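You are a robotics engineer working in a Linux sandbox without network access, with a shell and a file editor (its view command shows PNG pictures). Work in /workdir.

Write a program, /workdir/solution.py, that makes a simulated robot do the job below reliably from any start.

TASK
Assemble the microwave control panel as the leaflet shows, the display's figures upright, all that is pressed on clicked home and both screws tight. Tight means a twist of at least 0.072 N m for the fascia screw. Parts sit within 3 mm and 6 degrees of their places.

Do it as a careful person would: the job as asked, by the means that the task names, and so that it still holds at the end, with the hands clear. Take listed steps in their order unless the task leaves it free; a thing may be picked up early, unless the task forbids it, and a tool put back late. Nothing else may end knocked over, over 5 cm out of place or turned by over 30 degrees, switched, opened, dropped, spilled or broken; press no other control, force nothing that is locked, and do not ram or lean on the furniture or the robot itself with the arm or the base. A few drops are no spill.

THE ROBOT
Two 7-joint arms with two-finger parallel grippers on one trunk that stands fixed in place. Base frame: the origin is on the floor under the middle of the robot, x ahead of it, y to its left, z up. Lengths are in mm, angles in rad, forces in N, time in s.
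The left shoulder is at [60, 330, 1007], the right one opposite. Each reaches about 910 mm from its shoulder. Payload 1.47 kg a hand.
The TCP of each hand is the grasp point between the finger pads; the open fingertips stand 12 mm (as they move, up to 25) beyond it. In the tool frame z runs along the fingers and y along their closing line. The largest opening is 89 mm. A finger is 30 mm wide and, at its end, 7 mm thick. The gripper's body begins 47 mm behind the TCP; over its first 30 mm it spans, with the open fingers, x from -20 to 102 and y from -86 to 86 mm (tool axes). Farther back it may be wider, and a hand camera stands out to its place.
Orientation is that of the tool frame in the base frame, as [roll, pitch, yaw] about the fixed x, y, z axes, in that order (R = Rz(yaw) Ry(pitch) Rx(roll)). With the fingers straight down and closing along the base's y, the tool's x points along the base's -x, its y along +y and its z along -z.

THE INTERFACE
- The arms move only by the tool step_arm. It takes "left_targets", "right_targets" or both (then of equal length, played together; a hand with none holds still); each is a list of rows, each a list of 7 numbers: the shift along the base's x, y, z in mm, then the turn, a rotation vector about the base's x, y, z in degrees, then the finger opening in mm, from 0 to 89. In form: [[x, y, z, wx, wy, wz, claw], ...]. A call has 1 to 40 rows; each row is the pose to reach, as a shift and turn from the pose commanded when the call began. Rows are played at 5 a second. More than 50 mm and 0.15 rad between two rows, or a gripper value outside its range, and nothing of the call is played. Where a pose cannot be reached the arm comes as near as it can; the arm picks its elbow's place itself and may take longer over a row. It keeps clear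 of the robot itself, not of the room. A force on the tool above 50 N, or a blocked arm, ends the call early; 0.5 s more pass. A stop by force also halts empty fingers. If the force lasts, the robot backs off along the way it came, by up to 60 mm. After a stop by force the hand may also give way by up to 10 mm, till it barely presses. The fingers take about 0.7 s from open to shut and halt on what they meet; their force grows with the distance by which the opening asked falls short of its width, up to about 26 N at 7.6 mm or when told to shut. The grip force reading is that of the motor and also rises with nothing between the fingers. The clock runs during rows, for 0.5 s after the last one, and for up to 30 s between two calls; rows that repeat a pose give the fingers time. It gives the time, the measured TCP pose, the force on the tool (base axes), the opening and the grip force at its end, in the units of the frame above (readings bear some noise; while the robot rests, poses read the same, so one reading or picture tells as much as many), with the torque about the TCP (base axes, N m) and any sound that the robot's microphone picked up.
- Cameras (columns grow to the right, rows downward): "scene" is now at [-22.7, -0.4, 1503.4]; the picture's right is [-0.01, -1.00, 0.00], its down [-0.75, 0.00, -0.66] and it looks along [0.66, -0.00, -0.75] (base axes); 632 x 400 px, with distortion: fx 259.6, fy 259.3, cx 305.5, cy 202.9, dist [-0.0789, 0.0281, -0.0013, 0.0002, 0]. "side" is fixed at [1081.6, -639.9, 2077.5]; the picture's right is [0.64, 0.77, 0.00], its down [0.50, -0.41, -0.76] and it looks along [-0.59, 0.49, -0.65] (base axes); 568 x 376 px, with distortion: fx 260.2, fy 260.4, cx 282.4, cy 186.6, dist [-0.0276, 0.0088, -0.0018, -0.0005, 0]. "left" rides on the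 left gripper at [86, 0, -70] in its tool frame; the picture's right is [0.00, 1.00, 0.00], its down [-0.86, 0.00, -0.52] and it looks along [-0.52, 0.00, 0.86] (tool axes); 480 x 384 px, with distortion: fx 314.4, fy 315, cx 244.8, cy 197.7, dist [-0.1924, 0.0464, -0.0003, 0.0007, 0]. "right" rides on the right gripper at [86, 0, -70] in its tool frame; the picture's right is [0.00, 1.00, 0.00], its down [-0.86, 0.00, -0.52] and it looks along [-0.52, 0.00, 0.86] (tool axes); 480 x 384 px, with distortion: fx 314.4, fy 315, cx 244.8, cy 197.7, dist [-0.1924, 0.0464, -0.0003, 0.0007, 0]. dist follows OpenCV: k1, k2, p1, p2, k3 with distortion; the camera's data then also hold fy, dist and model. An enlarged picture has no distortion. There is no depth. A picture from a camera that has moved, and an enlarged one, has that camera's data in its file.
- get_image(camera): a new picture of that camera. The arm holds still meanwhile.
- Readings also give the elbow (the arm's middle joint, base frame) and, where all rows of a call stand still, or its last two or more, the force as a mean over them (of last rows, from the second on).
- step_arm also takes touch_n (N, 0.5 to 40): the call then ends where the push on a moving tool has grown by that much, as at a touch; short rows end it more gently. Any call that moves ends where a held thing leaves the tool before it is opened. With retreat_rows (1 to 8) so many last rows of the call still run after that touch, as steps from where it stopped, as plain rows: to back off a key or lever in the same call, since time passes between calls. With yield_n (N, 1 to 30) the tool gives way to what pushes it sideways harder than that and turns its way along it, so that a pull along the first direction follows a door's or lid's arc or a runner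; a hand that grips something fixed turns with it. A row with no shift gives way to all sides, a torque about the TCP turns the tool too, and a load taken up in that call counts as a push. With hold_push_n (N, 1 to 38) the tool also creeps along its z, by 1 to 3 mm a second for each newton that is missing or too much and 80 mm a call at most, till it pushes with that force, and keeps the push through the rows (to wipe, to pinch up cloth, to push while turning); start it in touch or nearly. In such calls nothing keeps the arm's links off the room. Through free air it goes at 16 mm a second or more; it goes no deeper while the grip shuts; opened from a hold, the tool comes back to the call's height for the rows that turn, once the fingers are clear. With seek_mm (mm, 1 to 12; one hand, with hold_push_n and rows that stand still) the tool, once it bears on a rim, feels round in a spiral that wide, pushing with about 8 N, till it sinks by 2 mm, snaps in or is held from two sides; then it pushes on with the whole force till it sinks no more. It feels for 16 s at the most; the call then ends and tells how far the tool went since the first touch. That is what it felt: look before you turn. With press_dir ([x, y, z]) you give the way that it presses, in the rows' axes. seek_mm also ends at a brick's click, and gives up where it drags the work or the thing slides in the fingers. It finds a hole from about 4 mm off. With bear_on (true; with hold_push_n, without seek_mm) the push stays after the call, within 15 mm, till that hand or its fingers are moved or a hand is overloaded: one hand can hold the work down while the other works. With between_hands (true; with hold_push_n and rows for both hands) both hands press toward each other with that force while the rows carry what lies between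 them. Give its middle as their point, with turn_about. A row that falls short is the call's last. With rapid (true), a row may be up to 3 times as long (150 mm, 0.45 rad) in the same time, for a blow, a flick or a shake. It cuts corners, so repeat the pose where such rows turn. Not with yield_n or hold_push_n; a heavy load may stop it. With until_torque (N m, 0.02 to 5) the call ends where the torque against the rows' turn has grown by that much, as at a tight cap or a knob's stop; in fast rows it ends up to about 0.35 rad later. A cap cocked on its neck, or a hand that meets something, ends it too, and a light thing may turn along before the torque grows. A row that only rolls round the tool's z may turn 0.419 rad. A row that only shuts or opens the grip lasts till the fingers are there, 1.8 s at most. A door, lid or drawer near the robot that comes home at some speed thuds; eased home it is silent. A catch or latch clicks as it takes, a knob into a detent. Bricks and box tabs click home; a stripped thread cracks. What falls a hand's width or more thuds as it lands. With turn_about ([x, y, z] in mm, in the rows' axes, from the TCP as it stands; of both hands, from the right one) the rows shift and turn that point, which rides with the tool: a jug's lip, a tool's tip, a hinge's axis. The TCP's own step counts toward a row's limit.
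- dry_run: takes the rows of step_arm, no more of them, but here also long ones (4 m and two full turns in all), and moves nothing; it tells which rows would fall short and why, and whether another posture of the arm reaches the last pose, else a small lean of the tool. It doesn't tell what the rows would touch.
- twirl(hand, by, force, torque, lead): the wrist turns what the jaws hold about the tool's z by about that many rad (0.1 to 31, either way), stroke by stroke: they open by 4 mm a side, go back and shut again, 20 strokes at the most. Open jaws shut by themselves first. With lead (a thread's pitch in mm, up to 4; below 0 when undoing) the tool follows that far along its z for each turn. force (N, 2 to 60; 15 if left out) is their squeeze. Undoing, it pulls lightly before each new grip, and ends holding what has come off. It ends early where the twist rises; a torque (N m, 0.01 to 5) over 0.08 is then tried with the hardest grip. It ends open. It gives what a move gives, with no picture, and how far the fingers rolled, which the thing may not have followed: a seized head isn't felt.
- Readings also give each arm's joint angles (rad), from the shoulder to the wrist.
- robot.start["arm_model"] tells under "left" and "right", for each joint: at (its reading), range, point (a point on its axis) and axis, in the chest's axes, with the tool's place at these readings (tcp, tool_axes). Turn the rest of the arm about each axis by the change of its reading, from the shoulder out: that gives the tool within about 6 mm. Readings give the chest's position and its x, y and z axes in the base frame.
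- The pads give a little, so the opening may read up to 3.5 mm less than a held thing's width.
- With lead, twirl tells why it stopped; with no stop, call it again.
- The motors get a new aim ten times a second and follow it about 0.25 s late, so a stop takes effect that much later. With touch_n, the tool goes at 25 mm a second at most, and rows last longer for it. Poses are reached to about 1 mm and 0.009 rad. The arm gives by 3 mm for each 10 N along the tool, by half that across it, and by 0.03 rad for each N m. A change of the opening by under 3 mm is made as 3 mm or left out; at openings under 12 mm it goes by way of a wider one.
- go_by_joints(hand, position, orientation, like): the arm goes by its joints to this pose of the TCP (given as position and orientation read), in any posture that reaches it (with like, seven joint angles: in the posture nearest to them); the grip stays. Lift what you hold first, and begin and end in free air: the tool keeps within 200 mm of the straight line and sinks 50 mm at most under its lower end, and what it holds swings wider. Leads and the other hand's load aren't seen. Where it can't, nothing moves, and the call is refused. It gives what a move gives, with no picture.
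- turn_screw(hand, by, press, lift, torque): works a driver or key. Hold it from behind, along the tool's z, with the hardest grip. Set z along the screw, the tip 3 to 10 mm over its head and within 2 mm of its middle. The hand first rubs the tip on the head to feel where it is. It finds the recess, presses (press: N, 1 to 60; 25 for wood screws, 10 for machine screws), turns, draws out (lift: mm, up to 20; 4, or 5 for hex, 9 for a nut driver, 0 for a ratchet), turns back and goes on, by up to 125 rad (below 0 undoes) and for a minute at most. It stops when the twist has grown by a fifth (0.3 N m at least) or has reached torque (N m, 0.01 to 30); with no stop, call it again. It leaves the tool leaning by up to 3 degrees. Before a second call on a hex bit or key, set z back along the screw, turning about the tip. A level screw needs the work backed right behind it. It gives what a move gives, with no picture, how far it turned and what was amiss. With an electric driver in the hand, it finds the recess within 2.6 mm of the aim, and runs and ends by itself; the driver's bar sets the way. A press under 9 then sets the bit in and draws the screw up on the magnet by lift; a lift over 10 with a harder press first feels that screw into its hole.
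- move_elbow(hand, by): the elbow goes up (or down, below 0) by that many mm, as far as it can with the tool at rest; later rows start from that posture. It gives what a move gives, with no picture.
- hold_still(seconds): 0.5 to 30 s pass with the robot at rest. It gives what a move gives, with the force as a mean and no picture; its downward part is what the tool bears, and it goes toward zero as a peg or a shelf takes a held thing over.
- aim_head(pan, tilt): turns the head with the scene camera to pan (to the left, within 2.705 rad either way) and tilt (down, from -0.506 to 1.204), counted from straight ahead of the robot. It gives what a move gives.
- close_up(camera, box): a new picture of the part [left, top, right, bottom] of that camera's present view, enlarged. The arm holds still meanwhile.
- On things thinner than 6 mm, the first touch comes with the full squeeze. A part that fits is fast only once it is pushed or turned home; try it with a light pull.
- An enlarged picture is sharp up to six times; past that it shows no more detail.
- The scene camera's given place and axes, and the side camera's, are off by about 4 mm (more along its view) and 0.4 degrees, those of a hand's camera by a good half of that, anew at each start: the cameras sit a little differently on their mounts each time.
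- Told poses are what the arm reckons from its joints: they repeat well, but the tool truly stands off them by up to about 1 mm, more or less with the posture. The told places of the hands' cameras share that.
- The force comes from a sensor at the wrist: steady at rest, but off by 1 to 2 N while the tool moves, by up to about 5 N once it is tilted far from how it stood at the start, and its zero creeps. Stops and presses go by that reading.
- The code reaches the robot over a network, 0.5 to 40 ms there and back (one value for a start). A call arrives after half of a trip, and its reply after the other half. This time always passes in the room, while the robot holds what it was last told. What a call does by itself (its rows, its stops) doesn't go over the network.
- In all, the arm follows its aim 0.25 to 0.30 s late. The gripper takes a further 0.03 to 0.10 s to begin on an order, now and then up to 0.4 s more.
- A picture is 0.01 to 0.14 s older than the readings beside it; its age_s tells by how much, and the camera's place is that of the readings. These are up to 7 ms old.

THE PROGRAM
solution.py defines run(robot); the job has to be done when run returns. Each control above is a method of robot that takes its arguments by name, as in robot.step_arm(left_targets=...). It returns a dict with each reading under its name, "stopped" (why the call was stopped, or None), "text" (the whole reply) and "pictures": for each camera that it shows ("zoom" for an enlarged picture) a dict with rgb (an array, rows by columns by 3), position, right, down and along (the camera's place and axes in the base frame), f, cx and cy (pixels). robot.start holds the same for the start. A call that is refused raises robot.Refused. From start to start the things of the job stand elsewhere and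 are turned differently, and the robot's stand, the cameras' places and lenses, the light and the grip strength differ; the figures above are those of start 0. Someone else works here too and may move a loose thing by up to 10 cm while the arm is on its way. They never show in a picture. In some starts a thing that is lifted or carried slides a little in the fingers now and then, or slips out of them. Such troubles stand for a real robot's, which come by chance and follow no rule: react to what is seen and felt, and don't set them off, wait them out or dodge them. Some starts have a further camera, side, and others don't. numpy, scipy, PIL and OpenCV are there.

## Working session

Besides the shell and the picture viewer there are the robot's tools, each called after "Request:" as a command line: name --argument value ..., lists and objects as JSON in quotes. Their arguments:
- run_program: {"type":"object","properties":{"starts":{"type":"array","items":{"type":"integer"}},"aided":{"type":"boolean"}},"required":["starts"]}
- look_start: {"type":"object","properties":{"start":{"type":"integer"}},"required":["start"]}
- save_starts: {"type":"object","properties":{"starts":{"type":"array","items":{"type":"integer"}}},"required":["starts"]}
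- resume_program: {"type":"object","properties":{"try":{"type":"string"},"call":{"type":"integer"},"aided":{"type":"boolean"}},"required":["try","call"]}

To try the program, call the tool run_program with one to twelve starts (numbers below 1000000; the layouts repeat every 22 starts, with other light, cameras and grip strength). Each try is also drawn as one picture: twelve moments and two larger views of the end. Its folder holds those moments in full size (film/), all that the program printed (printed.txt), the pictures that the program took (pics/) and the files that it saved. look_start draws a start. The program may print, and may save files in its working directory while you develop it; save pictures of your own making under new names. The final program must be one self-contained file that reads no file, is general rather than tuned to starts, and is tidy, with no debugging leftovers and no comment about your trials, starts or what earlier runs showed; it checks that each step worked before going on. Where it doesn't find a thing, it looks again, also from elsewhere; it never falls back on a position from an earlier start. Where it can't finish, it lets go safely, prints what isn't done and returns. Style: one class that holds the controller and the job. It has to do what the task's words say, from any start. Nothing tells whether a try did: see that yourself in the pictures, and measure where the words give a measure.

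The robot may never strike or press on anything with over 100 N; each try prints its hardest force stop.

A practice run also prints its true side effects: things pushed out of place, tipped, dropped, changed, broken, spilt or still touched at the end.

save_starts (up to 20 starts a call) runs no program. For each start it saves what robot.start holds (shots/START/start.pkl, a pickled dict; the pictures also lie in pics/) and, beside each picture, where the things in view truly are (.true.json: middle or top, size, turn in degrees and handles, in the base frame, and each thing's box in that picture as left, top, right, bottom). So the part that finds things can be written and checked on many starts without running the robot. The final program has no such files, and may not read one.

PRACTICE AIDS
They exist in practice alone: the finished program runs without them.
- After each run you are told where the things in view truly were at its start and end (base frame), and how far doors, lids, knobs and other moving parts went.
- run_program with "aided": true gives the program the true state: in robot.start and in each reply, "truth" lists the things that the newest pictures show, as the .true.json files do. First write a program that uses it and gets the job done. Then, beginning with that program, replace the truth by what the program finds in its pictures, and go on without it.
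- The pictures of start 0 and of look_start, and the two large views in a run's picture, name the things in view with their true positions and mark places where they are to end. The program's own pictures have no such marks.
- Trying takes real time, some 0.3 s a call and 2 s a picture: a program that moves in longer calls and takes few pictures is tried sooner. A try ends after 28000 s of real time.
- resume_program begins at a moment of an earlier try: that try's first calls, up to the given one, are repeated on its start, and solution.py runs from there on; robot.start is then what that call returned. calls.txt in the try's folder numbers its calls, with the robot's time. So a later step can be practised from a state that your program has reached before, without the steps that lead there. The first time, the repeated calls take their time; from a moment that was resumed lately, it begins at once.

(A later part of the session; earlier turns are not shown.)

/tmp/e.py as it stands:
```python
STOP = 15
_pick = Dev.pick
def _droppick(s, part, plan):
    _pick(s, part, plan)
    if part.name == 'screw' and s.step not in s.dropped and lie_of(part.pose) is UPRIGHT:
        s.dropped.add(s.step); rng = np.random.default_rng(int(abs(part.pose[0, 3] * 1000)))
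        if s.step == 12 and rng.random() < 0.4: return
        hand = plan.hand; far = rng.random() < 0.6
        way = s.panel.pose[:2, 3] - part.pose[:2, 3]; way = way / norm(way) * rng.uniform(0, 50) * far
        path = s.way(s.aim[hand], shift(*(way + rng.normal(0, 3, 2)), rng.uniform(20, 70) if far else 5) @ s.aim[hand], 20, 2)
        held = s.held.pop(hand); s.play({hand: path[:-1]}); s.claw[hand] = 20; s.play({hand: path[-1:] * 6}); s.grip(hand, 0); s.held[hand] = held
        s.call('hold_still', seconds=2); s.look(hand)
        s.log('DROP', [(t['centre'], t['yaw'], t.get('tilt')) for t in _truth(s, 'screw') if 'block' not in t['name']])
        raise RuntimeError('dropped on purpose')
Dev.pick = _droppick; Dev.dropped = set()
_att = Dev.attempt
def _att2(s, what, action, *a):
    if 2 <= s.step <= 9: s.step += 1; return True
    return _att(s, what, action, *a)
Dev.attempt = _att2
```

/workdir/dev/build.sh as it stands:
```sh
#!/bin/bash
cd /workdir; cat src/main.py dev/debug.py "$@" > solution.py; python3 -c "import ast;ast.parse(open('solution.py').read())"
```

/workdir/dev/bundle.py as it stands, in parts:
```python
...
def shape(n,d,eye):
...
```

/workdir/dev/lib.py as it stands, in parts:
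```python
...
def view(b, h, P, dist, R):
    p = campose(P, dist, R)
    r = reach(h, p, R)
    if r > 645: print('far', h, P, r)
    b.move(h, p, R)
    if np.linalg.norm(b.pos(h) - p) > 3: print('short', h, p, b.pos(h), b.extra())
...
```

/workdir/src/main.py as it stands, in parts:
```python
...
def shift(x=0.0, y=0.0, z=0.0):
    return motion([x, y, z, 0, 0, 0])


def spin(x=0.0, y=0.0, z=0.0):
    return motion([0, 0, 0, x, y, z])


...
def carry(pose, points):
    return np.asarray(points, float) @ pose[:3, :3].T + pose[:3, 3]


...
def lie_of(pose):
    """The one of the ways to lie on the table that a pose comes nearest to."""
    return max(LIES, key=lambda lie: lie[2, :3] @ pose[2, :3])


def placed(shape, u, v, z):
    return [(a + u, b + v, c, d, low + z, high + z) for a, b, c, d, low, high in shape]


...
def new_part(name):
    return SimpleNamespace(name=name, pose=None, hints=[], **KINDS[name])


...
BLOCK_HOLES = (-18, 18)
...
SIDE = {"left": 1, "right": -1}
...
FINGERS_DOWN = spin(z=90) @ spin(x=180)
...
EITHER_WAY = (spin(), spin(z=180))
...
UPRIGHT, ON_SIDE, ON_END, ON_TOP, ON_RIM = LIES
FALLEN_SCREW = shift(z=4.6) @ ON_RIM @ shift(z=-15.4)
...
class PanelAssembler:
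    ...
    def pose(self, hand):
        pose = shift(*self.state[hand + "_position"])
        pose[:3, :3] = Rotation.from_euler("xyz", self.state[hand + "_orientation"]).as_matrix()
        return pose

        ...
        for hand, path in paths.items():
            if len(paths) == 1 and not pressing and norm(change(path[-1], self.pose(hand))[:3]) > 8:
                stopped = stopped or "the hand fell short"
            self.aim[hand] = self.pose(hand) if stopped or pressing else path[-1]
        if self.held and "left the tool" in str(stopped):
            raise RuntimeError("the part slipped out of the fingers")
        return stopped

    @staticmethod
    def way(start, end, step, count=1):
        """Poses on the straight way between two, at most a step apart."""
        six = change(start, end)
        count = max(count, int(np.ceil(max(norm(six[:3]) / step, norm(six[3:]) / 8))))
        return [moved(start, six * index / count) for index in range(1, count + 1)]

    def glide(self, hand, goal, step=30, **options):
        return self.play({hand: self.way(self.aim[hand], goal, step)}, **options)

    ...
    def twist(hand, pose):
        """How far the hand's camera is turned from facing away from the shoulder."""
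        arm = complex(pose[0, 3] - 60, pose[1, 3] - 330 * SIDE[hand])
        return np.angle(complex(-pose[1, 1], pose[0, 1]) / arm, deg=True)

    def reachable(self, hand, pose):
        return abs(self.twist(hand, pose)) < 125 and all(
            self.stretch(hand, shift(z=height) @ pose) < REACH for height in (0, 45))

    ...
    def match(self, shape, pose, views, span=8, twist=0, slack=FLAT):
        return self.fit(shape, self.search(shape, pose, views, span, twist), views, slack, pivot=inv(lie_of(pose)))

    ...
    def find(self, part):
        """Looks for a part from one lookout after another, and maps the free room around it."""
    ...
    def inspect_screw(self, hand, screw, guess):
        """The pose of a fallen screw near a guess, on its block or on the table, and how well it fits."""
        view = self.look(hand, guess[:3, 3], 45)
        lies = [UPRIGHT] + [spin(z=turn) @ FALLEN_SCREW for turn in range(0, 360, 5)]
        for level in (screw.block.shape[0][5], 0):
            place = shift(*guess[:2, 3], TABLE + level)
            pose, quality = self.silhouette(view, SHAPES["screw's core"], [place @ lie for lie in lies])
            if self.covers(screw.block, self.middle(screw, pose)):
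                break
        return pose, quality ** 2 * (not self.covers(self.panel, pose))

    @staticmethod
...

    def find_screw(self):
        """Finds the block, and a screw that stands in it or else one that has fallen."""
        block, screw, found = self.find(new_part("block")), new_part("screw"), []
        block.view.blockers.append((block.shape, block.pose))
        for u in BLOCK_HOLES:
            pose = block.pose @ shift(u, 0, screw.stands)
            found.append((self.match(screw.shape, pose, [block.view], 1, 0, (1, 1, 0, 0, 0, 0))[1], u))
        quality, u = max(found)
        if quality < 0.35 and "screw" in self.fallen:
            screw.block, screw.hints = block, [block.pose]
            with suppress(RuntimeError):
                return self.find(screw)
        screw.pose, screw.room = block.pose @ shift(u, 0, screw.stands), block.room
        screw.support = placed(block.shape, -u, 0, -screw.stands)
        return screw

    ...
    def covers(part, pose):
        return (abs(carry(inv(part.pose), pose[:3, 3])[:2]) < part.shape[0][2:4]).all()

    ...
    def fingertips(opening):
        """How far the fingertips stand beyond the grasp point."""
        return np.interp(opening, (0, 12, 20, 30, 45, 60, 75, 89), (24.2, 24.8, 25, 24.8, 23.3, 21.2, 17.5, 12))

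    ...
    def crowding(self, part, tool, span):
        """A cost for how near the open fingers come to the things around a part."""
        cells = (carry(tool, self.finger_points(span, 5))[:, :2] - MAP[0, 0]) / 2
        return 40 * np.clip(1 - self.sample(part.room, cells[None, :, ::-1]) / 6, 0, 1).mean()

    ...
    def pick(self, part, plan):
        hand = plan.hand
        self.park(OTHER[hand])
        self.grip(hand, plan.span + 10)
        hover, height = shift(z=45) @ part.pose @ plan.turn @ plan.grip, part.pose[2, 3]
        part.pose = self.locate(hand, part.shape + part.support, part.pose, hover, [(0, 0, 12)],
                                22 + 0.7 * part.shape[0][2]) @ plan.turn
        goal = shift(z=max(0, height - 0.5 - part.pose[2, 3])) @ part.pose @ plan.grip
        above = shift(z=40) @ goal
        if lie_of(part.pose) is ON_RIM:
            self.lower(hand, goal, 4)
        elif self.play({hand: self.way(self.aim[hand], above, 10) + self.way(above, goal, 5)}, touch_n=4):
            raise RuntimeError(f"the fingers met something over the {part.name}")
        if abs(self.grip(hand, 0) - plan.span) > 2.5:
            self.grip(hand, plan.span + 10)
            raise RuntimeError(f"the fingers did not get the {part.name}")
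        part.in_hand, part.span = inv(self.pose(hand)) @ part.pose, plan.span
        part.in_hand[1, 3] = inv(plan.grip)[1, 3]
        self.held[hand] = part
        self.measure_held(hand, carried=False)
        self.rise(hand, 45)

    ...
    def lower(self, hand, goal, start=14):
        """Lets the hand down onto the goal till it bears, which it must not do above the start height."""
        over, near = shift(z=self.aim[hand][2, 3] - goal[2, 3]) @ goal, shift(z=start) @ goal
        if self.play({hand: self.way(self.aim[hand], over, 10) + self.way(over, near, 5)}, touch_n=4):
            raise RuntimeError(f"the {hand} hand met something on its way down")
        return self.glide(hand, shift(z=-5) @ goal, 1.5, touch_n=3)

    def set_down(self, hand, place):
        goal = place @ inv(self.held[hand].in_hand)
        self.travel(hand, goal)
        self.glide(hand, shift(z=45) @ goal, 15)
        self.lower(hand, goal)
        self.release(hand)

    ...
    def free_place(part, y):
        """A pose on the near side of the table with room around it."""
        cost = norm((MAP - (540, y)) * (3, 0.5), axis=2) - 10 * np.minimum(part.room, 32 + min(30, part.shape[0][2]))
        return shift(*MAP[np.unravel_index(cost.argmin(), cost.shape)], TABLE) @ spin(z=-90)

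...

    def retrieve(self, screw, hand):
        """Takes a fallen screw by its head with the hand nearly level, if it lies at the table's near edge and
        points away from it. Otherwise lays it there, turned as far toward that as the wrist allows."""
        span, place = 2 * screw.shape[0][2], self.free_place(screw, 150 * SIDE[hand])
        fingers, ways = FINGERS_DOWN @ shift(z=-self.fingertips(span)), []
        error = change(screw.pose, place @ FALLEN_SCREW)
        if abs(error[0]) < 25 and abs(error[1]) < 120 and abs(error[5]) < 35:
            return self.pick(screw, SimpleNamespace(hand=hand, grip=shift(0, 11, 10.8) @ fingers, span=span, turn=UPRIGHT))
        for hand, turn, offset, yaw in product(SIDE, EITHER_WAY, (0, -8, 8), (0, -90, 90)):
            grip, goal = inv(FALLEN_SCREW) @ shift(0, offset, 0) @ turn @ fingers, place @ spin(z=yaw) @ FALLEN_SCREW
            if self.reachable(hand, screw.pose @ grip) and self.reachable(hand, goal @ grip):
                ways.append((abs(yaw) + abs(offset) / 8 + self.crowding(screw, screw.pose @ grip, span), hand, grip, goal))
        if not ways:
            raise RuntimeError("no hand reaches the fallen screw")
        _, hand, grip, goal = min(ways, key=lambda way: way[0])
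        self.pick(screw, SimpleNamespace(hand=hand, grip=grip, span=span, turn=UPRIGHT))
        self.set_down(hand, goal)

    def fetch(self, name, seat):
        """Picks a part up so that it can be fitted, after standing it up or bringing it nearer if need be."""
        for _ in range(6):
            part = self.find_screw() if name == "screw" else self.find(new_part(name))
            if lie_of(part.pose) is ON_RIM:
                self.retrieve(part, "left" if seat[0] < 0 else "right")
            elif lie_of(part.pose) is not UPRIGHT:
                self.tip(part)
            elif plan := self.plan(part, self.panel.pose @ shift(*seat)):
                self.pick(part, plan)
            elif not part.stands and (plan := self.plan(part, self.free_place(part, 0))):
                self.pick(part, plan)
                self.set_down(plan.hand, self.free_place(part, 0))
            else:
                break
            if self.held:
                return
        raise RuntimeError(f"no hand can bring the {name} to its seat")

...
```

```bash
cd /workdir; python3 - <<'EOF'
s=open('src/main.py').read()
def rep(a,b):
    global s
    assert s.count(a)==1,(s.count(a),a)
    s=s.replace(a,b)
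a=s.index('    def retrieve('); b=s.index('    def fetch(')
s=s[:a]+'''    def retrieve(self, screw, hand):
        """Takes a lying screw by its head with the hand nearly level, which needs it at the table's near edge and
        pointing away. If it is not, lays it there, turned as far toward that as the wrist allows."""
        span, place = 2 * screw.shape[0][2], self.free_place(screw, 150 * SIDE[hand])
        fingers, ways = FINGERS_DOWN @ shift(z=-self.fingertips(span)), []
        level = shift(0, 11, 10.8) @ fingers

        def askew(pose):
            return abs(SIDE[hand] * self.twist(hand, pose @ level) - 32)

        if (abs(screw.pose - place @ FALLEN_SCREW)[:2, 3] < (25, 120)).all() and askew(screw.pose) < 22:
            return self.pick(screw, SimpleNamespace(hand=hand, grip=level, span=span, turn=UPRIGHT))
        goals = sorted((place @ spin(z=yaw) @ FALLEN_SCREW for yaw in range(0, 360, 10)), key=askew)
        leans = ((0, 0), (10, 0), (-10, 0), (0, 10), (0, -10))
        for helper, lean, turn, offset in product(SIDE, leans, EITHER_WAY, (0, -8, 8)):
            grip = inv(FALLEN_SCREW) @ shift(y=offset) @ spin(*lean) @ turn @ fingers
            if self.reachable(helper, screw.pose @ grip):
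                cost = abs(offset) / 8 + 5 * norm(lean) + self.crowding(screw, screw.pose @ grip, span)
                ways += [(cost + askew(goal), helper, grip, goal) for goal in goals if self.reachable(helper, goal @ grip)]
        if not ways:
            raise RuntimeError("no hand reaches the fallen screw")
        _, helper, grip, goal = min(ways, key=lambda way: way[0])
        self.pick(screw, SimpleNamespace(hand=helper, grip=grip, span=span, turn=UPRIGHT))
        self.set_down(helper, goal)

'''+s[b:]
rep('''        goals = sorted((place @ spin(z=yaw) @ FALLEN_SCREW for yaw in range(0, 360, 10)), key=askew)
''','''        goals = [place @ spin(z=yaw) @ FALLEN_SCREW for yaw in range(0, 360, 15)]
''')
rep('''        if lie_of(part.pose) is ON_RIM:
            self.lower(hand, goal, 4)
''','''        if part.name == "screw" and lie_of(part.pose) is not UPRIGHT:
            self.lower(hand, goal, 6)
''')
rep('''        lies = [UPRIGHT] + [spin(z=turn) @ FALLEN_SCREW for turn in range(0, 360, 5)]
''','''        lies = [UPRIGHT, shift(z=17.2) @ ON_TOP] + [spin(z=turn) @ FALLEN_SCREW for turn in range(0, 360, 5)]
''')
rep('''        return pose, quality ** 2 * (not self.covers(self.panel, pose))
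''','''        u, v, _ = carry(inv(screw.block.pose), pose[:3, 3])
        in_hole = lie_of(pose) is not ON_RIM and np.hypot(abs(u) - BLOCK_HOLES[1], v) < 5
        return pose, 0 if in_hole or self.covers(self.panel, pose) else quality ** 2
''')
a=s.index('    def find_screw('); b=s.index('    @staticmethod\n    def covers')
s=s[:a]+'''    def find_screw(self):
        """Finds the block, and a screw that has fallen or else one that stands in it."""
        block, screw = self.find(new_part("block")), new_part("screw")
        if "screw" in self.fallen:
            screw.block, screw.hints = block, [block.pose]
            with suppress(RuntimeError):
                return self.find(screw)
        block.view.blockers.append((block.shape, block.pose))
        places = {u: block.pose @ shift(u, 0, screw.stands) for u in BLOCK_HOLES}
        u = max(places, key=lambda u: self.match(screw.shape, places[u], [block.view], 1, 0, (1, 1, 0, 0, 0, 0))[1])
        screw.pose, screw.room, screw.support = places[u], block.room, placed(block.shape, -u, 0, -screw.stands)
        return screw

'''+s[b:]
open('src/main.py','w').write(s)
EOF
sed -i 's/if s.step == 12 and rng.random() < 0.4: return/if s.step == 13 and 12 in s.really or s.step == 12 and rng.random() < 0.3: return\n        s.really.add(s.step)/; s/Dev.dropped = set()/Dev.dropped = set(); Dev.really = set()/; s/^STOP = 15/STOP = 13/' /tmp/e.py; dev/build.sh /tmp/e.py
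```

```text
(no output)
```

Request:
run_program --starts '[155,156,158,161,164,176,180,184]' --aided true

```text
start 155: the program ran to its end; ended at 378 s after 337 calls; force stops 0; side effects: none; picture: runs/069_start155/film.png
truly, at the start (base frame, mm): panel housing middle [643.0, 70.0, 759.0], turned -85.0 degrees; panel circuit board middle [740.0, 50.0, 768.0], turned -90.0 degrees; panel fascia middle [822.0, 78.0, 755.0], turned -94.0 degrees; display module middle [610.0, 300.0, 751.0], turned -63.0 degrees; plug-in relay middle [678.0, 282.0, 748.0], turned -82.0 degrees; plug-in relay middle [628.0, 366.0, 748.0], turned -71.0 degrees; buzzer middle [603.0, 447.0, 747.0], turned -50.0 degrees; blue panel button middle [741.0, -251.0, 746.0], turned -63.0 degrees; yellow panel button middle [564.0, -164.0, 746.0], turned -86.0 degrees; white panel button middle [602.0, -272.0, 746.0], turned -88.0 degrees; red panel button middle [707.0, -153.0, 746.0], turned -95.0 degrees; green panel button middle [719.0, -193.0, 746.0], turned -88.0 degrees; panel knob middle [719.0, 332.0, 748.0], turned -116.0 degrees; panel knob middle [774.0, 387.0, 748.0], turned -104.0 degrees; fascia screw middle [777.0, -156.0, 757.0], turned -98.0 degrees; fascia screw middle [772.0, -192.0, 757.0], turned -98.0 degrees
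truly, at the end (base frame, mm): panel housing middle [642.0, 70.0, 759.0], turned -84.0 degrees; panel circuit board middle [642.0, 70.0, 774.0], turned -84.0 degrees; panel fascia middle [642.0, 71.0, 767.0], turned -84.0 degrees; display module middle [610.0, 301.0, 751.0], turned -64.0 degrees; plug-in relay middle [678.0, 282.0, 748.0], turned -82.0 degrees; plug-in relay middle [628.0, 366.0, 748.0], turned -71.0 degrees; buzzer middle [603.0, 447.0, 747.0], turned -50.0 degrees; blue panel button middle [741.0, -251.0, 746.0], turned -63.0 degrees; white panel button middle [602.0, -272.0, 746.0], turned -88.0 degrees; red panel button middle [707.0, -153.0, 746.0], turned -95.0 degrees; green panel button middle [719.0, -193.0, 746.0], turned -88.0 degrees; panel knob middle [719.0, 332.0, 748.0], turned -116.0 degrees; panel knob middle [774.0, 387.0, 748.0], turned -104.0 degrees; fascia screw middle [627.0, 228.0, 782.0], turned 142.0 degrees; fascia screw middle [658.0, -87.0, 782.0], turned -84.0 degrees; fascia screw block middle [774.0, -174.0, 748.0], turned -98.0 degrees
Try 1 to set the left screw in failed: dropped on purpose.

start 156: the program ran to its end; ended at 401 s after 374 calls; force stops 0; side effects: none; picture: runs/069_start156/film.png
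truly, at the start (base frame, mm): panel housing middle [600.0, 32.0, 759.0], turned -97.0 degrees; panel circuit board middle [718.0, 21.0, 768.0], turned -87.0 degrees; panel fascia middle [824.0, -54.0, 755.0], turned -93.0 degrees; display module middle [612.0, 343.0, 751.0], turned -100.0 degrees; plug-in relay middle [732.0, 205.0, 748.0], turned -79.0 degrees; plug-in relay middle [568.0, 387.0, 748.0], turned -124.0 degrees; buzzer middle [678.0, 403.0, 747.0], turned -108.0 degrees; blue panel button middle [549.0, -196.0, 746.0], turned -95.0 degrees; yellow panel button middle [611.0, -200.0, 746.0], turned -116.0 degrees; white panel button middle [664.0, -299.0, 746.0], turned -104.0 degrees; red panel button middle [653.0, -212.0, 746.0], turned -93.0 degrees; green panel button middle [592.0, -274.0, 746.0], turned -109.0 degrees; panel knob middle [676.0, 345.0, 748.0], turned -118.0 degrees; panel knob middle [744.0, 299.0, 748.0], turned -100.0 degrees; fascia screw middle [704.0, -194.0, 757.0], turned -75.0 degrees; fascia screw middle [713.0, -229.0, 757.0], turned -75.0 degrees
truly, at the end (base frame, mm): panel housing middle [598.0, 33.0, 759.0], turned -97.0 degrees; panel circuit board middle [598.0, 32.0, 774.0], turned -97.0 degrees; panel fascia middle [598.0, 32.0, 767.0], turned -97.0 degrees; display module middle [612.0, 343.0, 751.0], turned -100.0 degrees; plug-in relay middle [732.0, 205.0, 748.0], turned -79.0 degrees; plug-in relay middle [568.0, 387.0, 748.0], turned -124.0 degrees; buzzer middle [678.0, 403.0, 747.0], turned -108.0 degrees; blue panel button middle [549.0, -196.0, 746.0], turned -95.0 degrees; yellow panel button middle [611.0, -200.0, 746.0], turned -116.0 degrees; white panel button middle [664.0, -299.0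, 746.0], turned -104.0 degrees; red panel button middle [653.0, -126.0, 746.0], turned -79.0 degrees; green panel button middle [592.0, -274.0, 746.0], turned -109.0 degrees; panel knob middle [676.0, 345.0, 748.0], turned -118.0 degrees; panel knob middle [744.0, 299.0, 748.0], turned -100.0 degrees; fascia screw middle [578.0, -124.0, 782.0], turned -67.0 degrees; fascia screw block middle [708.0, -211.0, 748.0], turned -75.0 degrees
Try 1 to set the left screw in failed: dropped on purpose.

start 158: the program ran to its end; ended at 405 s after 344 calls; force stops 0; side effects: none; picture: runs/069_start158/film.png
truly, at the start (base frame, mm): panel housing middle [598.0, 49.0, 759.0], turned -85.0 degrees; panel circuit board middle [707.0, 88.0, 768.0], turned -91.0 degrees; panel fascia middle [830.0, 46.0, 755.0], turned -89.0 degrees; display module middle [606.0, 310.0, 751.0], turned -68.0 degrees; plug-in relay middle [680.0, 269.0, 748.0], turned -100.0 degrees; plug-in relay middle [787.0, 247.0, 748.0], turned -101.0 degrees; buzzer middle [725.0, 401.0, 747.0], turned -118.0 degrees; blue panel button middle [756.0, -140.0, 746.0], turned -100.0 degrees; yellow panel button middle [524.0, -90.0, 746.0], turned -91.0 degrees; white panel button middle [618.0, -206.0, 746.0], turned -123.0 degrees; red panel button middle [622.0, -162.0, 746.0], turned -118.0 degrees; green panel button middle [565.0, -277.0, 746.0], turned -99.0 degrees; panel knob middle [901.0, 199.0, 748.0], turned -100.0 degrees; panel knob middle [646.0, 376.0, 748.0], turned -67.0 degrees; fascia screw middle [730.0, -211.0, 757.0], turned -103.0 degrees; fascia screw middle [722.0, -246.0, 757.0], turned -103.0 degrees
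truly, at the end (base frame, mm): panel housing middle [596.0, 50.0, 759.0], turned -85.0 degrees; panel circuit board middle [596.0, 50.0, 774.0], turned -85.0 degrees; panel fascia middle [596.0, 50.0, 767.0], turned -85.0 degrees; display module middle [606.0, 310.0, 751.0], turned -68.0 degrees; plug-in relay middle [680.0, 269.0, 748.0], turned -100.0 degrees; plug-in relay middle [787.0, 247.0, 748.0], turned -101.0 degrees; buzzer middle [725.0, 401.0, 747.0], turned -118.0 degrees; blue panel button middle [756.0, -140.0, 746.0], turned -100.0 degrees; yellow panel button middle [524.0, -90.0, 746.0], turned -91.0 degrees; white panel button middle [618.0, -206.0, 746.0], turned -123.0 degrees; red panel button middle [622.0, -162.0, 746.0], turned -118.0 degrees; green panel button middle [565.0, -277.0, 746.0], turned -99.0 degrees; panel knob middle [901.0, 199.0, 748.0], turned -100.0 degrees; panel knob middle [646.0, 376.0, 748.0], turned -67.0 degrees; fascia screw middle [609.0, -108.0, 782.0], turned -100.0 degrees; fascia screw middle [584.0, 207.0, 782.0], turned -11.0 degrees
Try 1 to fit the fascia failed: it is not where it was seen.
Try 1 to set the left screw in failed: dropped on purpose.

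start 161: the program ran to its end; ended at 276 s after 219 calls; force stops 0; side effects: none; picture: runs/069_start161/film.png
truly, at the start (base frame, mm): panel housing middle [605.0, 15.0, 759.0], turned -73.0 degrees; panel circuit board middle [733.0, 64.0, 768.0], turned -89.0 degrees; panel fascia middle [811.0, 82.0, 755.0], turned -89.0 degrees; display module middle [572.0, 291.0, 751.0], turned -70.0 degrees; plug-in relay middle [666.0, 222.0, 748.0], turned -72.0 degrees; plug-in relay middle [664.0, 361.0, 748.0], turned -121.0 degrees; buzzer middle [784.0, 392.0, 747.0], turned -123.0 degrees; blue panel button middle [660.0, -249.0, 746.0], turned -98.0 degrees; yellow panel button middle [566.0, -199.0, 746.0], turned -90.0 degrees; white panel button middle [744.0, -258.0, 746.0], turned -93.0 degrees; red panel button middle [702.0, -210.0, 746.0], turned -103.0 degrees; green panel button middle [596.0, -260.0, 746.0], turned -69.0 degrees; panel knob middle [734.0, 270.0, 748.0], turned -61.0 degrees; panel knob middle [763.0, 343.0, 748.0], turned -103.0 degrees; fascia screw middle [753.0, -131.0, 757.0], turned -80.0 degrees; fascia screw middle [760.0, -167.0, 757.0], turned -80.0 degrees
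truly, at the end (base frame, mm): panel housing middle [605.0, 15.0, 759.0], turned -73.0 degrees; panel circuit board middle [605.0, 14.0, 774.0], turned -73.0 degrees; panel fascia middle [605.0, 15.0, 767.0], turned -73.0 degrees; display module middle [572.0, 291.0, 751.0], turned -70.0 degrees; plug-in relay middle [666.0, 222.0, 748.0], turned -72.0 degrees; plug-in relay middle [664.0, 361.0, 748.0], turned -121.0 degrees; buzzer middle [784.0, 392.0, 747.0], turned -123.0 degrees; panel knob middle [734.0, 270.0, 748.0], turned -61.0 degrees; panel knob middle [763.0, 343.0, 748.0], turned -103.0 degrees; fascia screw middle [749.0, -137.0, 759.0], turned -44.0 degrees; fascia screw middle [760.0, -167.0, 757.0], turned -80.0 degrees
Try 1 to set the left screw in failed: dropped on purpose.
Try 2 to set the left screw in failed: it is not where it was seen.
Try 3 to set the left screw in failed: it is not where it was seen.
Try 4 to set the left screw in failed: the right hand met something on its way down.
Try 5 to set the left screw in failed: it is not where it was seen.
Not done: set the left screw in, set the right screw in, tighten the left screw, tighten the right screw, read the buttons' colours, set button 1 on, click button 1 home, set button 2 on, click button 2 home, set button 3 on, click button 3 home, set button 4 on, click button 4 home, set button 5 on, click button 5 home, set knob 1 on, click knob 1 home, set knob 2 on, click knob 2 home.

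start 164: the program ran to its end; ended at 309 s after 224 calls; force stops 0; side effects: none; picture: runs/069_start164/film.png
truly, at the start (base frame, mm): panel housing middle [624.0, 23.0, 759.0], turned -81.0 degrees; panel circuit board middle [739.0, 65.0, 768.0], turned -88.0 degrees; panel fascia middle [817.0, 25.0, 755.0], turned -88.0 degrees; display module middle [644.0, 341.0, 751.0], turned -80.0 degrees; plug-in relay middle [588.0, 310.0, 748.0], turned -68.0 degrees; plug-in relay middle [715.0, 359.0, 748.0], turned -61.0 degrees; buzzer middle [614.0, 408.0, 747.0], turned -99.0 degrees; blue panel button middle [667.0, -275.0, 746.0], turned -79.0 degrees; yellow panel button middle [534.0, -180.0, 746.0], turned -81.0 degrees; white panel button middle [569.0, -203.0, 746.0], turned -79.0 degrees; red panel button middle [653.0, -217.0, 746.0], turned -108.0 degrees; green panel button middle [524.0, -251.0, 746.0], turned -67.0 degrees; panel knob middle [837.0, 250.0, 748.0], turned -60.0 degrees; panel knob middle [774.0, 307.0, 748.0], turned -128.0 degrees; fascia screw middle [736.0, -188.0, 757.0], turned -69.0 degrees; fascia screw middle [750.0, -222.0, 757.0], turned -69.0 degrees
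truly, at the end (base frame, mm): panel housing middle [624.0, 23.0, 759.0], turned -81.0 degrees; panel circuit board middle [623.0, 23.0, 774.0], turned -81.0 degrees; panel fascia middle [623.0, 23.0, 767.0], turned -81.0 degrees; display module middle [644.0, 341.0, 751.0], turned -80.0 degrees; plug-in relay middle [588.0, 310.0, 748.0], turned -68.0 degrees; plug-in relay middle [715.0, 359.0, 748.0], turned -61.0 degrees; buzzer middle [614.0, 408.0, 747.0], turned -99.0 degrees; yellow panel button middle [534.0, -180.0, 746.0], turned -81.0 degrees; white panel button middle [569.0, -203.0, 746.0], turned -79.0 degrees; red panel button middle [653.0, -217.0, 746.0], turned -108.0 degrees; green panel button middle [524.0, -251.0, 746.0], turned -67.0 degrees; panel knob middle [837.0, 250.0, 748.0], turned -60.0 degrees; panel knob middle [774.0, 307.0, 748.0], turned -128.0 degrees; fascia screw middle [724.0, -168.0, 749.0], turned -71.0 degrees; fascia screw middle [750.0, -222.0, 757.0], turned -69.0 degrees; purple screwdriver middle [763.0, -385.0, 755.0], turned 11.0 degrees
Try 1 to set the left screw in failed: dropped on purpose.
Try 2 to set the left screw in failed: the fingers met something over the screw.
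Try 3 to set the left screw in failed: the fingers met something over the screw.
Try 4 to set the left screw in failed: the fingers met something over the screw.
Try 5 to set the left screw in failed: the fingers met something over the screw.
Not done: set the left screw in, set the right screw in, tighten the left screw, tighten the right screw, read the buttons' colours, set button 1 on, click button 1 home, set button 2 on, click button 2 home, set button 3 on, click button 3 home, set button 4 on, click button 4 home, set button 5 on, click button 5 home, set knob 1 on, click knob 1 home, set knob 2 on, click knob 2 home.

start 176: the program ran to its end; ended at 374 s after 288 calls; force stops 0; side effects: none; picture: runs/069_start176/film.png
truly, at the start (base frame, mm): panel housing middle [608.0, 13.0, 759.0], turned -72.0 degrees; panel circuit board middle [741.0, 29.0, 768.0], turned -89.0 degrees; panel fascia middle [818.0, 6.0, 755.0], turned -93.0 degrees; display module middle [625.0, 312.0, 751.0], turned -60.0 degrees; plug-in relay middle [672.0, 218.0, 748.0], turned -90.0 degrees; plug-in relay middle [593.0, 395.0, 748.0], turned -120.0 degrees; buzzer middle [641.0, 413.0, 747.0], turned -75.0 degrees; blue panel button middle [744.0, -180.0, 746.0], turned -92.0 degrees; yellow panel button middle [567.0, -229.0, 746.0], turned -113.0 degrees; white panel button middle [641.0, -315.0, 746.0], turned -109.0 degrees; red panel button middle [698.0, -195.0, 746.0], turned -86.0 degrees; green panel button middle [557.0, -271.0, 746.0], turned -89.0 degrees; panel knob middle [688.0, 324.0, 748.0], turned -73.0 degrees; panel knob middle [762.0, 415.0, 748.0], turned -73.0 degrees; fascia screw middle [720.0, -250.0, 757.0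], turned -116.0 degrees; fascia screw middle [705.0, -282.0, 757.0], turned -116.0 degrees
truly, at the end (base frame, mm): panel housing middle [607.0, 13.0, 759.0], turned -72.0 degrees; panel circuit board middle [607.0, 13.0, 774.0], turned -72.0 degrees; panel fascia middle [607.0, 13.0, 767.0], turned -72.0 degrees; display module middle [625.0, 312.0, 751.0], turned -60.0 degrees; plug-in relay middle [672.0, 218.0, 748.0], turned -90.0 degrees; plug-in relay middle [593.0, 395.0, 748.0], turned -120.0 degrees; buzzer middle [641.0, 413.0, 747.0], turned -75.0 degrees; blue panel button middle [744.0, -180.0, 746.0], turned -92.0 degrees; yellow panel button middle [567.0, -229.0, 746.0], turned -113.0 degrees; white panel button middle [641.0, -315.0, 746.0], turned -109.0 degrees; red panel button middle [698.0, -195.0, 746.0], turned -86.0 degrees; green panel button middle [557.0, -271.0, 746.0], turned -89.0 degrees; panel knob middle [688.0, 324.0, 748.0], turned -73.0 degrees; panel knob middle [762.0, 415.0, 748.0], turned -73.0 degrees; fascia screw middle [558.0, 163.0, 782.0], turned -148.0 degrees; fascia screw middle [657.0, -137.0, 782.0], turned 93.0 degrees
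Try 1 to set the left screw in failed: dropped on purpose.

start 180: the program ran to its end; ended at 362 s after 314 calls; force stops 0; side effects: none; picture: runs/069_start180/film.png
truly, at the start (base frame, mm): panel housing middle [598.0, 49.0, 759.0], turned -85.0 degrees; panel circuit board middle [707.0, 88.0, 768.0], turned -91.0 degrees; panel fascia middle [830.0, 46.0, 755.0], turned -89.0 degrees; display module middle [606.0, 310.0, 751.0], turned -68.0 degrees; plug-in relay middle [680.0, 269.0, 748.0], turned -100.0 degrees; plug-in relay middle [787.0, 247.0, 748.0], turned -101.0 degrees; blue panel button middle [756.0, -140.0, 746.0], turned -100.0 degrees; yellow panel button middle [524.0, -90.0, 746.0], turned -91.0 degrees; white panel button middle [618.0, -206.0, 746.0], turned -123.0 degrees; red panel button middle [622.0, -162.0, 746.0], turned -118.0 degrees; green panel button middle [565.0, -277.0, 746.0], turned -99.0 degrees; panel knob middle [901.0, 199.0, 748.0], turned -100.0 degrees; panel knob middle [646.0, 376.0, 748.0], turned -67.0 degrees; fascia screw middle [730.0, -211.0, 757.0], turned -103.0 degrees; fascia screw middle [722.0, -246.0, 757.0], turned -103.0 degrees; fascia screw block middle [726.0, -228.0, 748.0], turned -103.0 degrees
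truly, at the end (base frame, mm): panel housing middle [598.0, 49.0, 759.0], turned -85.0 degrees; panel circuit board middle [598.0, 49.0, 774.0], turned -85.0 degrees; panel fascia middle [598.0, 50.0, 767.0], turned -86.0 degrees; display module middle [606.0, 310.0, 751.0], turned -68.0 degrees; plug-in relay middle [680.0, 269.0, 748.0], turned -100.0 degrees; plug-in relay middle [787.0, 247.0, 748.0], turned -101.0 degrees; blue panel button middle [756.0, -140.0, 746.0], turned -100.0 degrees; yellow panel button middle [524.0, -90.0, 746.0], turned -91.0 degrees; white panel button middle [618.0, -206.0, 746.0], turned -123.0 degrees; red panel button middle [622.0, -162.0, 746.0], turned -118.0 degrees; green panel button middle [565.0, -277.0, 746.0], turned -99.0 degrees; panel knob middle [901.0, 199.0, 748.0], turned -100.0 degrees; panel knob middle [646.0, 376.0, 748.0], turned -67.0 degrees; fascia screw middle [585.0, 207.0, 782.0], turned -166.0 degrees; fascia screw middle [610.0, -108.0, 782.0], turned -94.0 degrees; fascia screw block middle [726.0, -229.0, 748.0], turned -103.0 degrees
Try 1 to fit the fascia failed: it is not where it was seen.
Try 1 to set the left screw in failed: dropped on purpose.

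start 184: the program ran to its end; ended at 388 s after 336 calls; force stops 0; side effects: none; picture: runs/069_start184/film.png
truly, at the start (base frame, mm): panel housing middle [599.0, 63.0, 759.0], turned -103.0 degrees; panel circuit board middle [737.0, 35.0, 768.0], turned -88.0 degrees; panel fascia middle [815.0, 54.0, 755.0], turned -93.0 degrees; display module middle [560.0, 318.0, 751.0], turned -79.0 degrees; plug-in relay middle [747.0, 209.0, 748.0], turned -71.0 degrees; plug-in relay middle [607.0, 306.0, 748.0], turned -98.0 degrees; buzzer middle [783.0, 357.0, 747.0], turned -119.0 degrees; blue panel button middle [654.0, -146.0, 746.0], turned -129.0 degrees; yellow panel button middle [545.0, -166.0, 746.0], turned -122.0 degrees; white panel button middle [592.0, -280.0, 746.0], turned -92.0 degrees; red panel button middle [641.0, -217.0, 746.0], turned -86.0 degrees; green panel button middle [548.0, -207.0, 746.0], turned -112.0 degrees; panel knob middle [819.0, 289.0, 748.0], turned -97.0 degrees; panel knob middle [718.0, 330.0, 748.0], turned -83.0 degrees; fascia screw middle [708.0, -196.0, 757.0], turned -62.0 degrees; fascia screw middle [725.0, -227.0, 757.0], turned -62.0 degrees
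truly, at the end (base frame, mm): panel housing middle [599.0, 62.0, 759.0], turned -103.0 degrees; panel circuit board middle [599.0, 62.0, 774.0], turned -103.0 degrees; panel fascia middle [598.0, 61.0, 767.0], turned -103.0 degrees; display module middle [560.0, 318.0, 751.0], turned -79.0 degrees; plug-in relay middle [747.0, 209.0, 748.0], turned -71.0 degrees; plug-in relay middle [607.0, 306.0, 748.0], turned -98.0 degrees; buzzer middle [783.0, 357.0, 747.0], turned -119.0 degrees; blue panel button middle [654.0, -146.0, 746.0], turned -129.0 degrees; yellow panel button middle [545.0, -166.0, 746.0], turned -122.0 degrees; white panel button middle [592.0, -280.0, 746.0], turned -92.0 degrees; red panel button middle [641.0, -217.0, 746.0], turned -86.0 degrees; green panel button middle [548.0, -207.0, 746.0], turned -112.0 degrees; panel knob middle [819.0, 289.0, 748.0], turned -97.0 degrees; panel knob middle [718.0, 330.0, 748.0], turned -83.0 degrees; fascia screw middle [563.0, -92.0, 782.0], turned -43.0 degrees; fascia screw block middle [717.0, -212.0, 748.0], turned -62.0 degrees
Try 1 to set the left screw in failed: dropped on purpose.
```

```bash
cd /workdir; for d in runs/069_*; do echo "== $d"; grep -h "DROP\|FAIL\|retrieve done\|tip done\|inspect_screw q 0.[4-9]" $d/log.txt | cut -c1-150 | head -9; done
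```

```text
== runs/069_start155
 134  170.9 DROP [([783.0, -161.0, 759.0], -98.0, 80), ([772.0, -192.0, 757.0], -98.0, 0)]
 150  186.2   inspect_screw q 0.54 [781.6 -159.5 759.4]@70.0 TRUE fascia screw [783.0 -161.0 759.0]@-98.0 tilt 80 z [752.0, 767.0]
 167  214.0   retrieve done
 176  220.5   inspect_screw q 0.60 [545.4 150.0 743.4]@-110.0 TRUE fascia screw [547.0 148.0 743.0]@85.0 tilt 80 z [736.0, 751.0]
 194  247.9   retrieve done
 202  253.9   inspect_screw q 0.66 [545.4 152.9 743.4]@-80.0 TRUE fascia screw [546.0 151.0 743.0]@117.0 tilt 80 z [736.0, 751.0]
 213  271.5   retrieve done
 297  337.8   inspect_screw q 0.41 [622.5 -376.5 743.4]@-75.0 TRUE fascia screw [772.0 -192.0 757.0]@-98.0 tilt 0 z [748.0, 766.0]
 314  345.3   FAIL find RuntimeError('the screw is nowhere to be seen')
== runs/069_start156
 173  198.9 DROP [([704.0, -194.0, 757.0], -75.0, 0), ([716.0, -208.0, 759.0], -75.0, 80)]
 189  214.9   inspect_screw q 0.65 [715.4 -208.0 759.4]@105.0 TRUE fascia screw [716.0 -208.0 759.0]@-75.0 tilt 80 z [752.0, 767.0]
 206  241.6   retrieve done
 214  247.8   inspect_screw q 0.66 [545.3 149.8 743.4]@-105.0 TRUE fascia screw [545.0 149.0 743.0]@79.0 tilt 80 z [736.0, 751.0]
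 232  276.7   retrieve done
 240  281.5   inspect_screw q 0.69 [547.0 153.0 743.4]@-75.0 TRUE fascia screw [547.0 152.0 743.0]@109.0 tilt 80 z [736.0, 751.0]
 251  297.1   retrieve done
 284  330.4   inspect_screw q 0.44 [699.9 -190.6 764.4]@0.0 TRUE fascia screw [704.0 -194.0 757.0]@-75.0 tilt 0 z [748.0, 766.0]
 351  367.5   FAIL find RuntimeError('the screw is nowhere to be seen')
== runs/069_start158
  88  119.7   FAIL approach_end RuntimeError('it is not where it was seen')
 167  218.1 DROP [([730.0, -211.0, 757.0], -103.0, 0), ([725.0, -239.0, 759.0], -165.0, 76)]
 183  237.0   inspect_screw q 0.52 [727.3 -239.2 759.4]@155.0 TRUE fascia screw [725.0 -239.0 759.0]@-165.0 tilt 76 z [752.0, 767.0]
 200  263.5   retrieve done
 208  268.4   inspect_screw q 0.69 [537.5 75.6 743.4]@-95.0 TRUE fascia screw [535.0 73.0 743.0]@-58.0 tilt 80 z [736.0, 751.0]
 219  285.9   retrieve done
 254  331.2   inspect_screw q 0.40 [727.1 -206.1 764.4]@0.0 TRUE fascia screw [730.0 -211.0 757.0]@-103.0 tilt 0 z [748.0, 766.0]
 321  370.6   FAIL find RuntimeError('the screw is nowhere to be seen')
== runs/069_start161
 134  173.2 DROP [([749.0, -137.0, 759.0], -44.0, 76), ([760.0, -167.0, 757.0], -80.0, 0)]
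 150  190.7   inspect_screw q 0.58 [750.2 -136.4 759.4]@-30.0 TRUE fascia screw [749.0 -137.0 759.0]@-44.0 tilt 76 z [751.0, 767.0]
 155  198.3   FAIL retrieve RuntimeError('it is not where it was seen')
 170  213.8   inspect_screw q 0.60 [749.8 -136.9 759.4]@-30.0 TRUE fascia screw [749.0 -137.0 759.0]@-44.0 tilt 76 z [751.0, 767.0]
 175  221.4   FAIL retrieve RuntimeError('it is not where it was seen')
 190  236.9   inspect_screw q 0.60 [749.6 -136.6 759.4]@-30.0 TRUE fascia screw [749.0 -137.0 759.0]@-44.0 tilt 76 z [751.0, 767.0]
 196  247.5   FAIL lower RuntimeError('the right hand met something on its way down')
 196  247.5   FAIL retrieve RuntimeError('the right hand met something on its way down')
 211  263.3   inspect_screw q 0.60 [750.4 -136.7 759.4]@-30.0 TRUE fascia screw [749.0 -137.0 759.0]@-44.0 tilt 76 z [751.0, 767.0]
== runs/069_start164
 136  177.1 DROP [([724.0, -168.0, 749.0], -71.0, 0), ([750.0, -222.0, 757.0], -69.0, 0)]
 152  194.4   inspect_screw q 0.71 [723.7 -167.9 748.4]@0.0 TRUE fascia screw [724.0 -168.0 749.0]@-71.0 tilt 0 z [740.0, 758.0]
 173  226.0   inspect_screw q 0.71 [723.1 -167.9 748.4]@0.0 TRUE fascia screw [724.0 -168.0 749.0]@-71.0 tilt 0 z [740.0, 758.0]
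 194  258.7   inspect_screw q 0.71 [723.1 -167.0 748.4]@0.0 TRUE fascia screw [724.0 -168.0 749.0]@-71.0 tilt 0 z [740.0, 758.0]
 215  289.2   inspect_screw q 0.72 [722.6 -167.5 748.4]@0.0 TRUE fascia screw [724.0 -168.0 749.0]@-71.0 tilt 0 z [740.0, 758.0]
== runs/069_start176
 134  171.4 DROP [([713.0, -267.0, 759.0], -165.0, 80), ([704.0, -283.0, 757.0], -116.0, 0)]
 150  187.2   inspect_screw q 0.51 [714.0 -267.1 759.4]@-15.0 TRUE fascia screw [713.0 -267.0 759.0]@-165.0 tilt 80 z [752.0, 767.0]
 167  212.1   retrieve done
 175  217.4   inspect_screw q 0.67 [520.2 4.3 743.4]@-30.0 TRUE fascia screw [518.0 3.0 743.0]@151.0 tilt 80 z [736.0, 751.0]
 193  246.5   retrieve done
 201  252.6   inspect_screw q 0.68 [540.6 14.0 743.4]@-95.0 TRUE fascia screw [538.0 12.0 743.0]@-129.0 tilt 80 z [736.0, 751.0]
 212  270.5   retrieve done
 236  298.4   inspect_screw q 0.63 [550.9 -29.2 743.4]@-90.0 TRUE fascia screw [549.0 -30.0 743.0]@88.0 tilt 80 z [736.0, 751.0]
 254  327.8   retrieve done
== runs/069_start180
  88  120.4   FAIL approach_end RuntimeError('it is not where it was seen')
 167  219.6 DROP [([719.0, -193.0, 765.0], -95.0, 0), ([722.0, -246.0, 757.0], -103.0, 0)]
 183  237.1   inspect_screw q 0.64 [718.4 -192.1 764.4]@0.0 TRUE fascia screw [719.0 -193.0 765.0]@-95.0 tilt 0 z [756.0, 774.0]
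 292  330.2   FAIL find RuntimeError('the screw is nowhere to be seen')
== runs/069_start184
 134  172.7 DROP [([708.0, -196.0, 757.0], -62.0, 0), ([730.0, -223.0, 759.0], -36.0, 77)]
 150  189.0   inspect_screw q 0.63 [730.0 -222.4 759.4]@140.0 TRUE fascia screw [730.0 -223.0 759.0]@-36.0 tilt 77 z [752.0, 767.0]
 167  216.7   retrieve done
 177  222.9   inspect_screw q 0.60 [546.1 150.1 743.4]@-110.0 TRUE fascia screw [546.0 149.0 743.0]@75.0 tilt 80 z [736.0, 751.0]
 195  251.4   retrieve done
 203  257.0   inspect_screw q 0.67 [545.3 154.3 743.4]@-80.0 TRUE fascia screw [545.0 152.0 743.0]@106.0 tilt 80 z [736.0, 751.0]
 214  275.9   retrieve done
 297  347.2   inspect_screw q 0.41 [641.7 -367.3 743.4]@90.0 TRUE fascia screw [708.0 -196.0 757.0]@-62.0 tilt 0 z [748.0, 766.0]
 314  354.2   FAIL find RuntimeError('the screw is nowhere to be seen')
```

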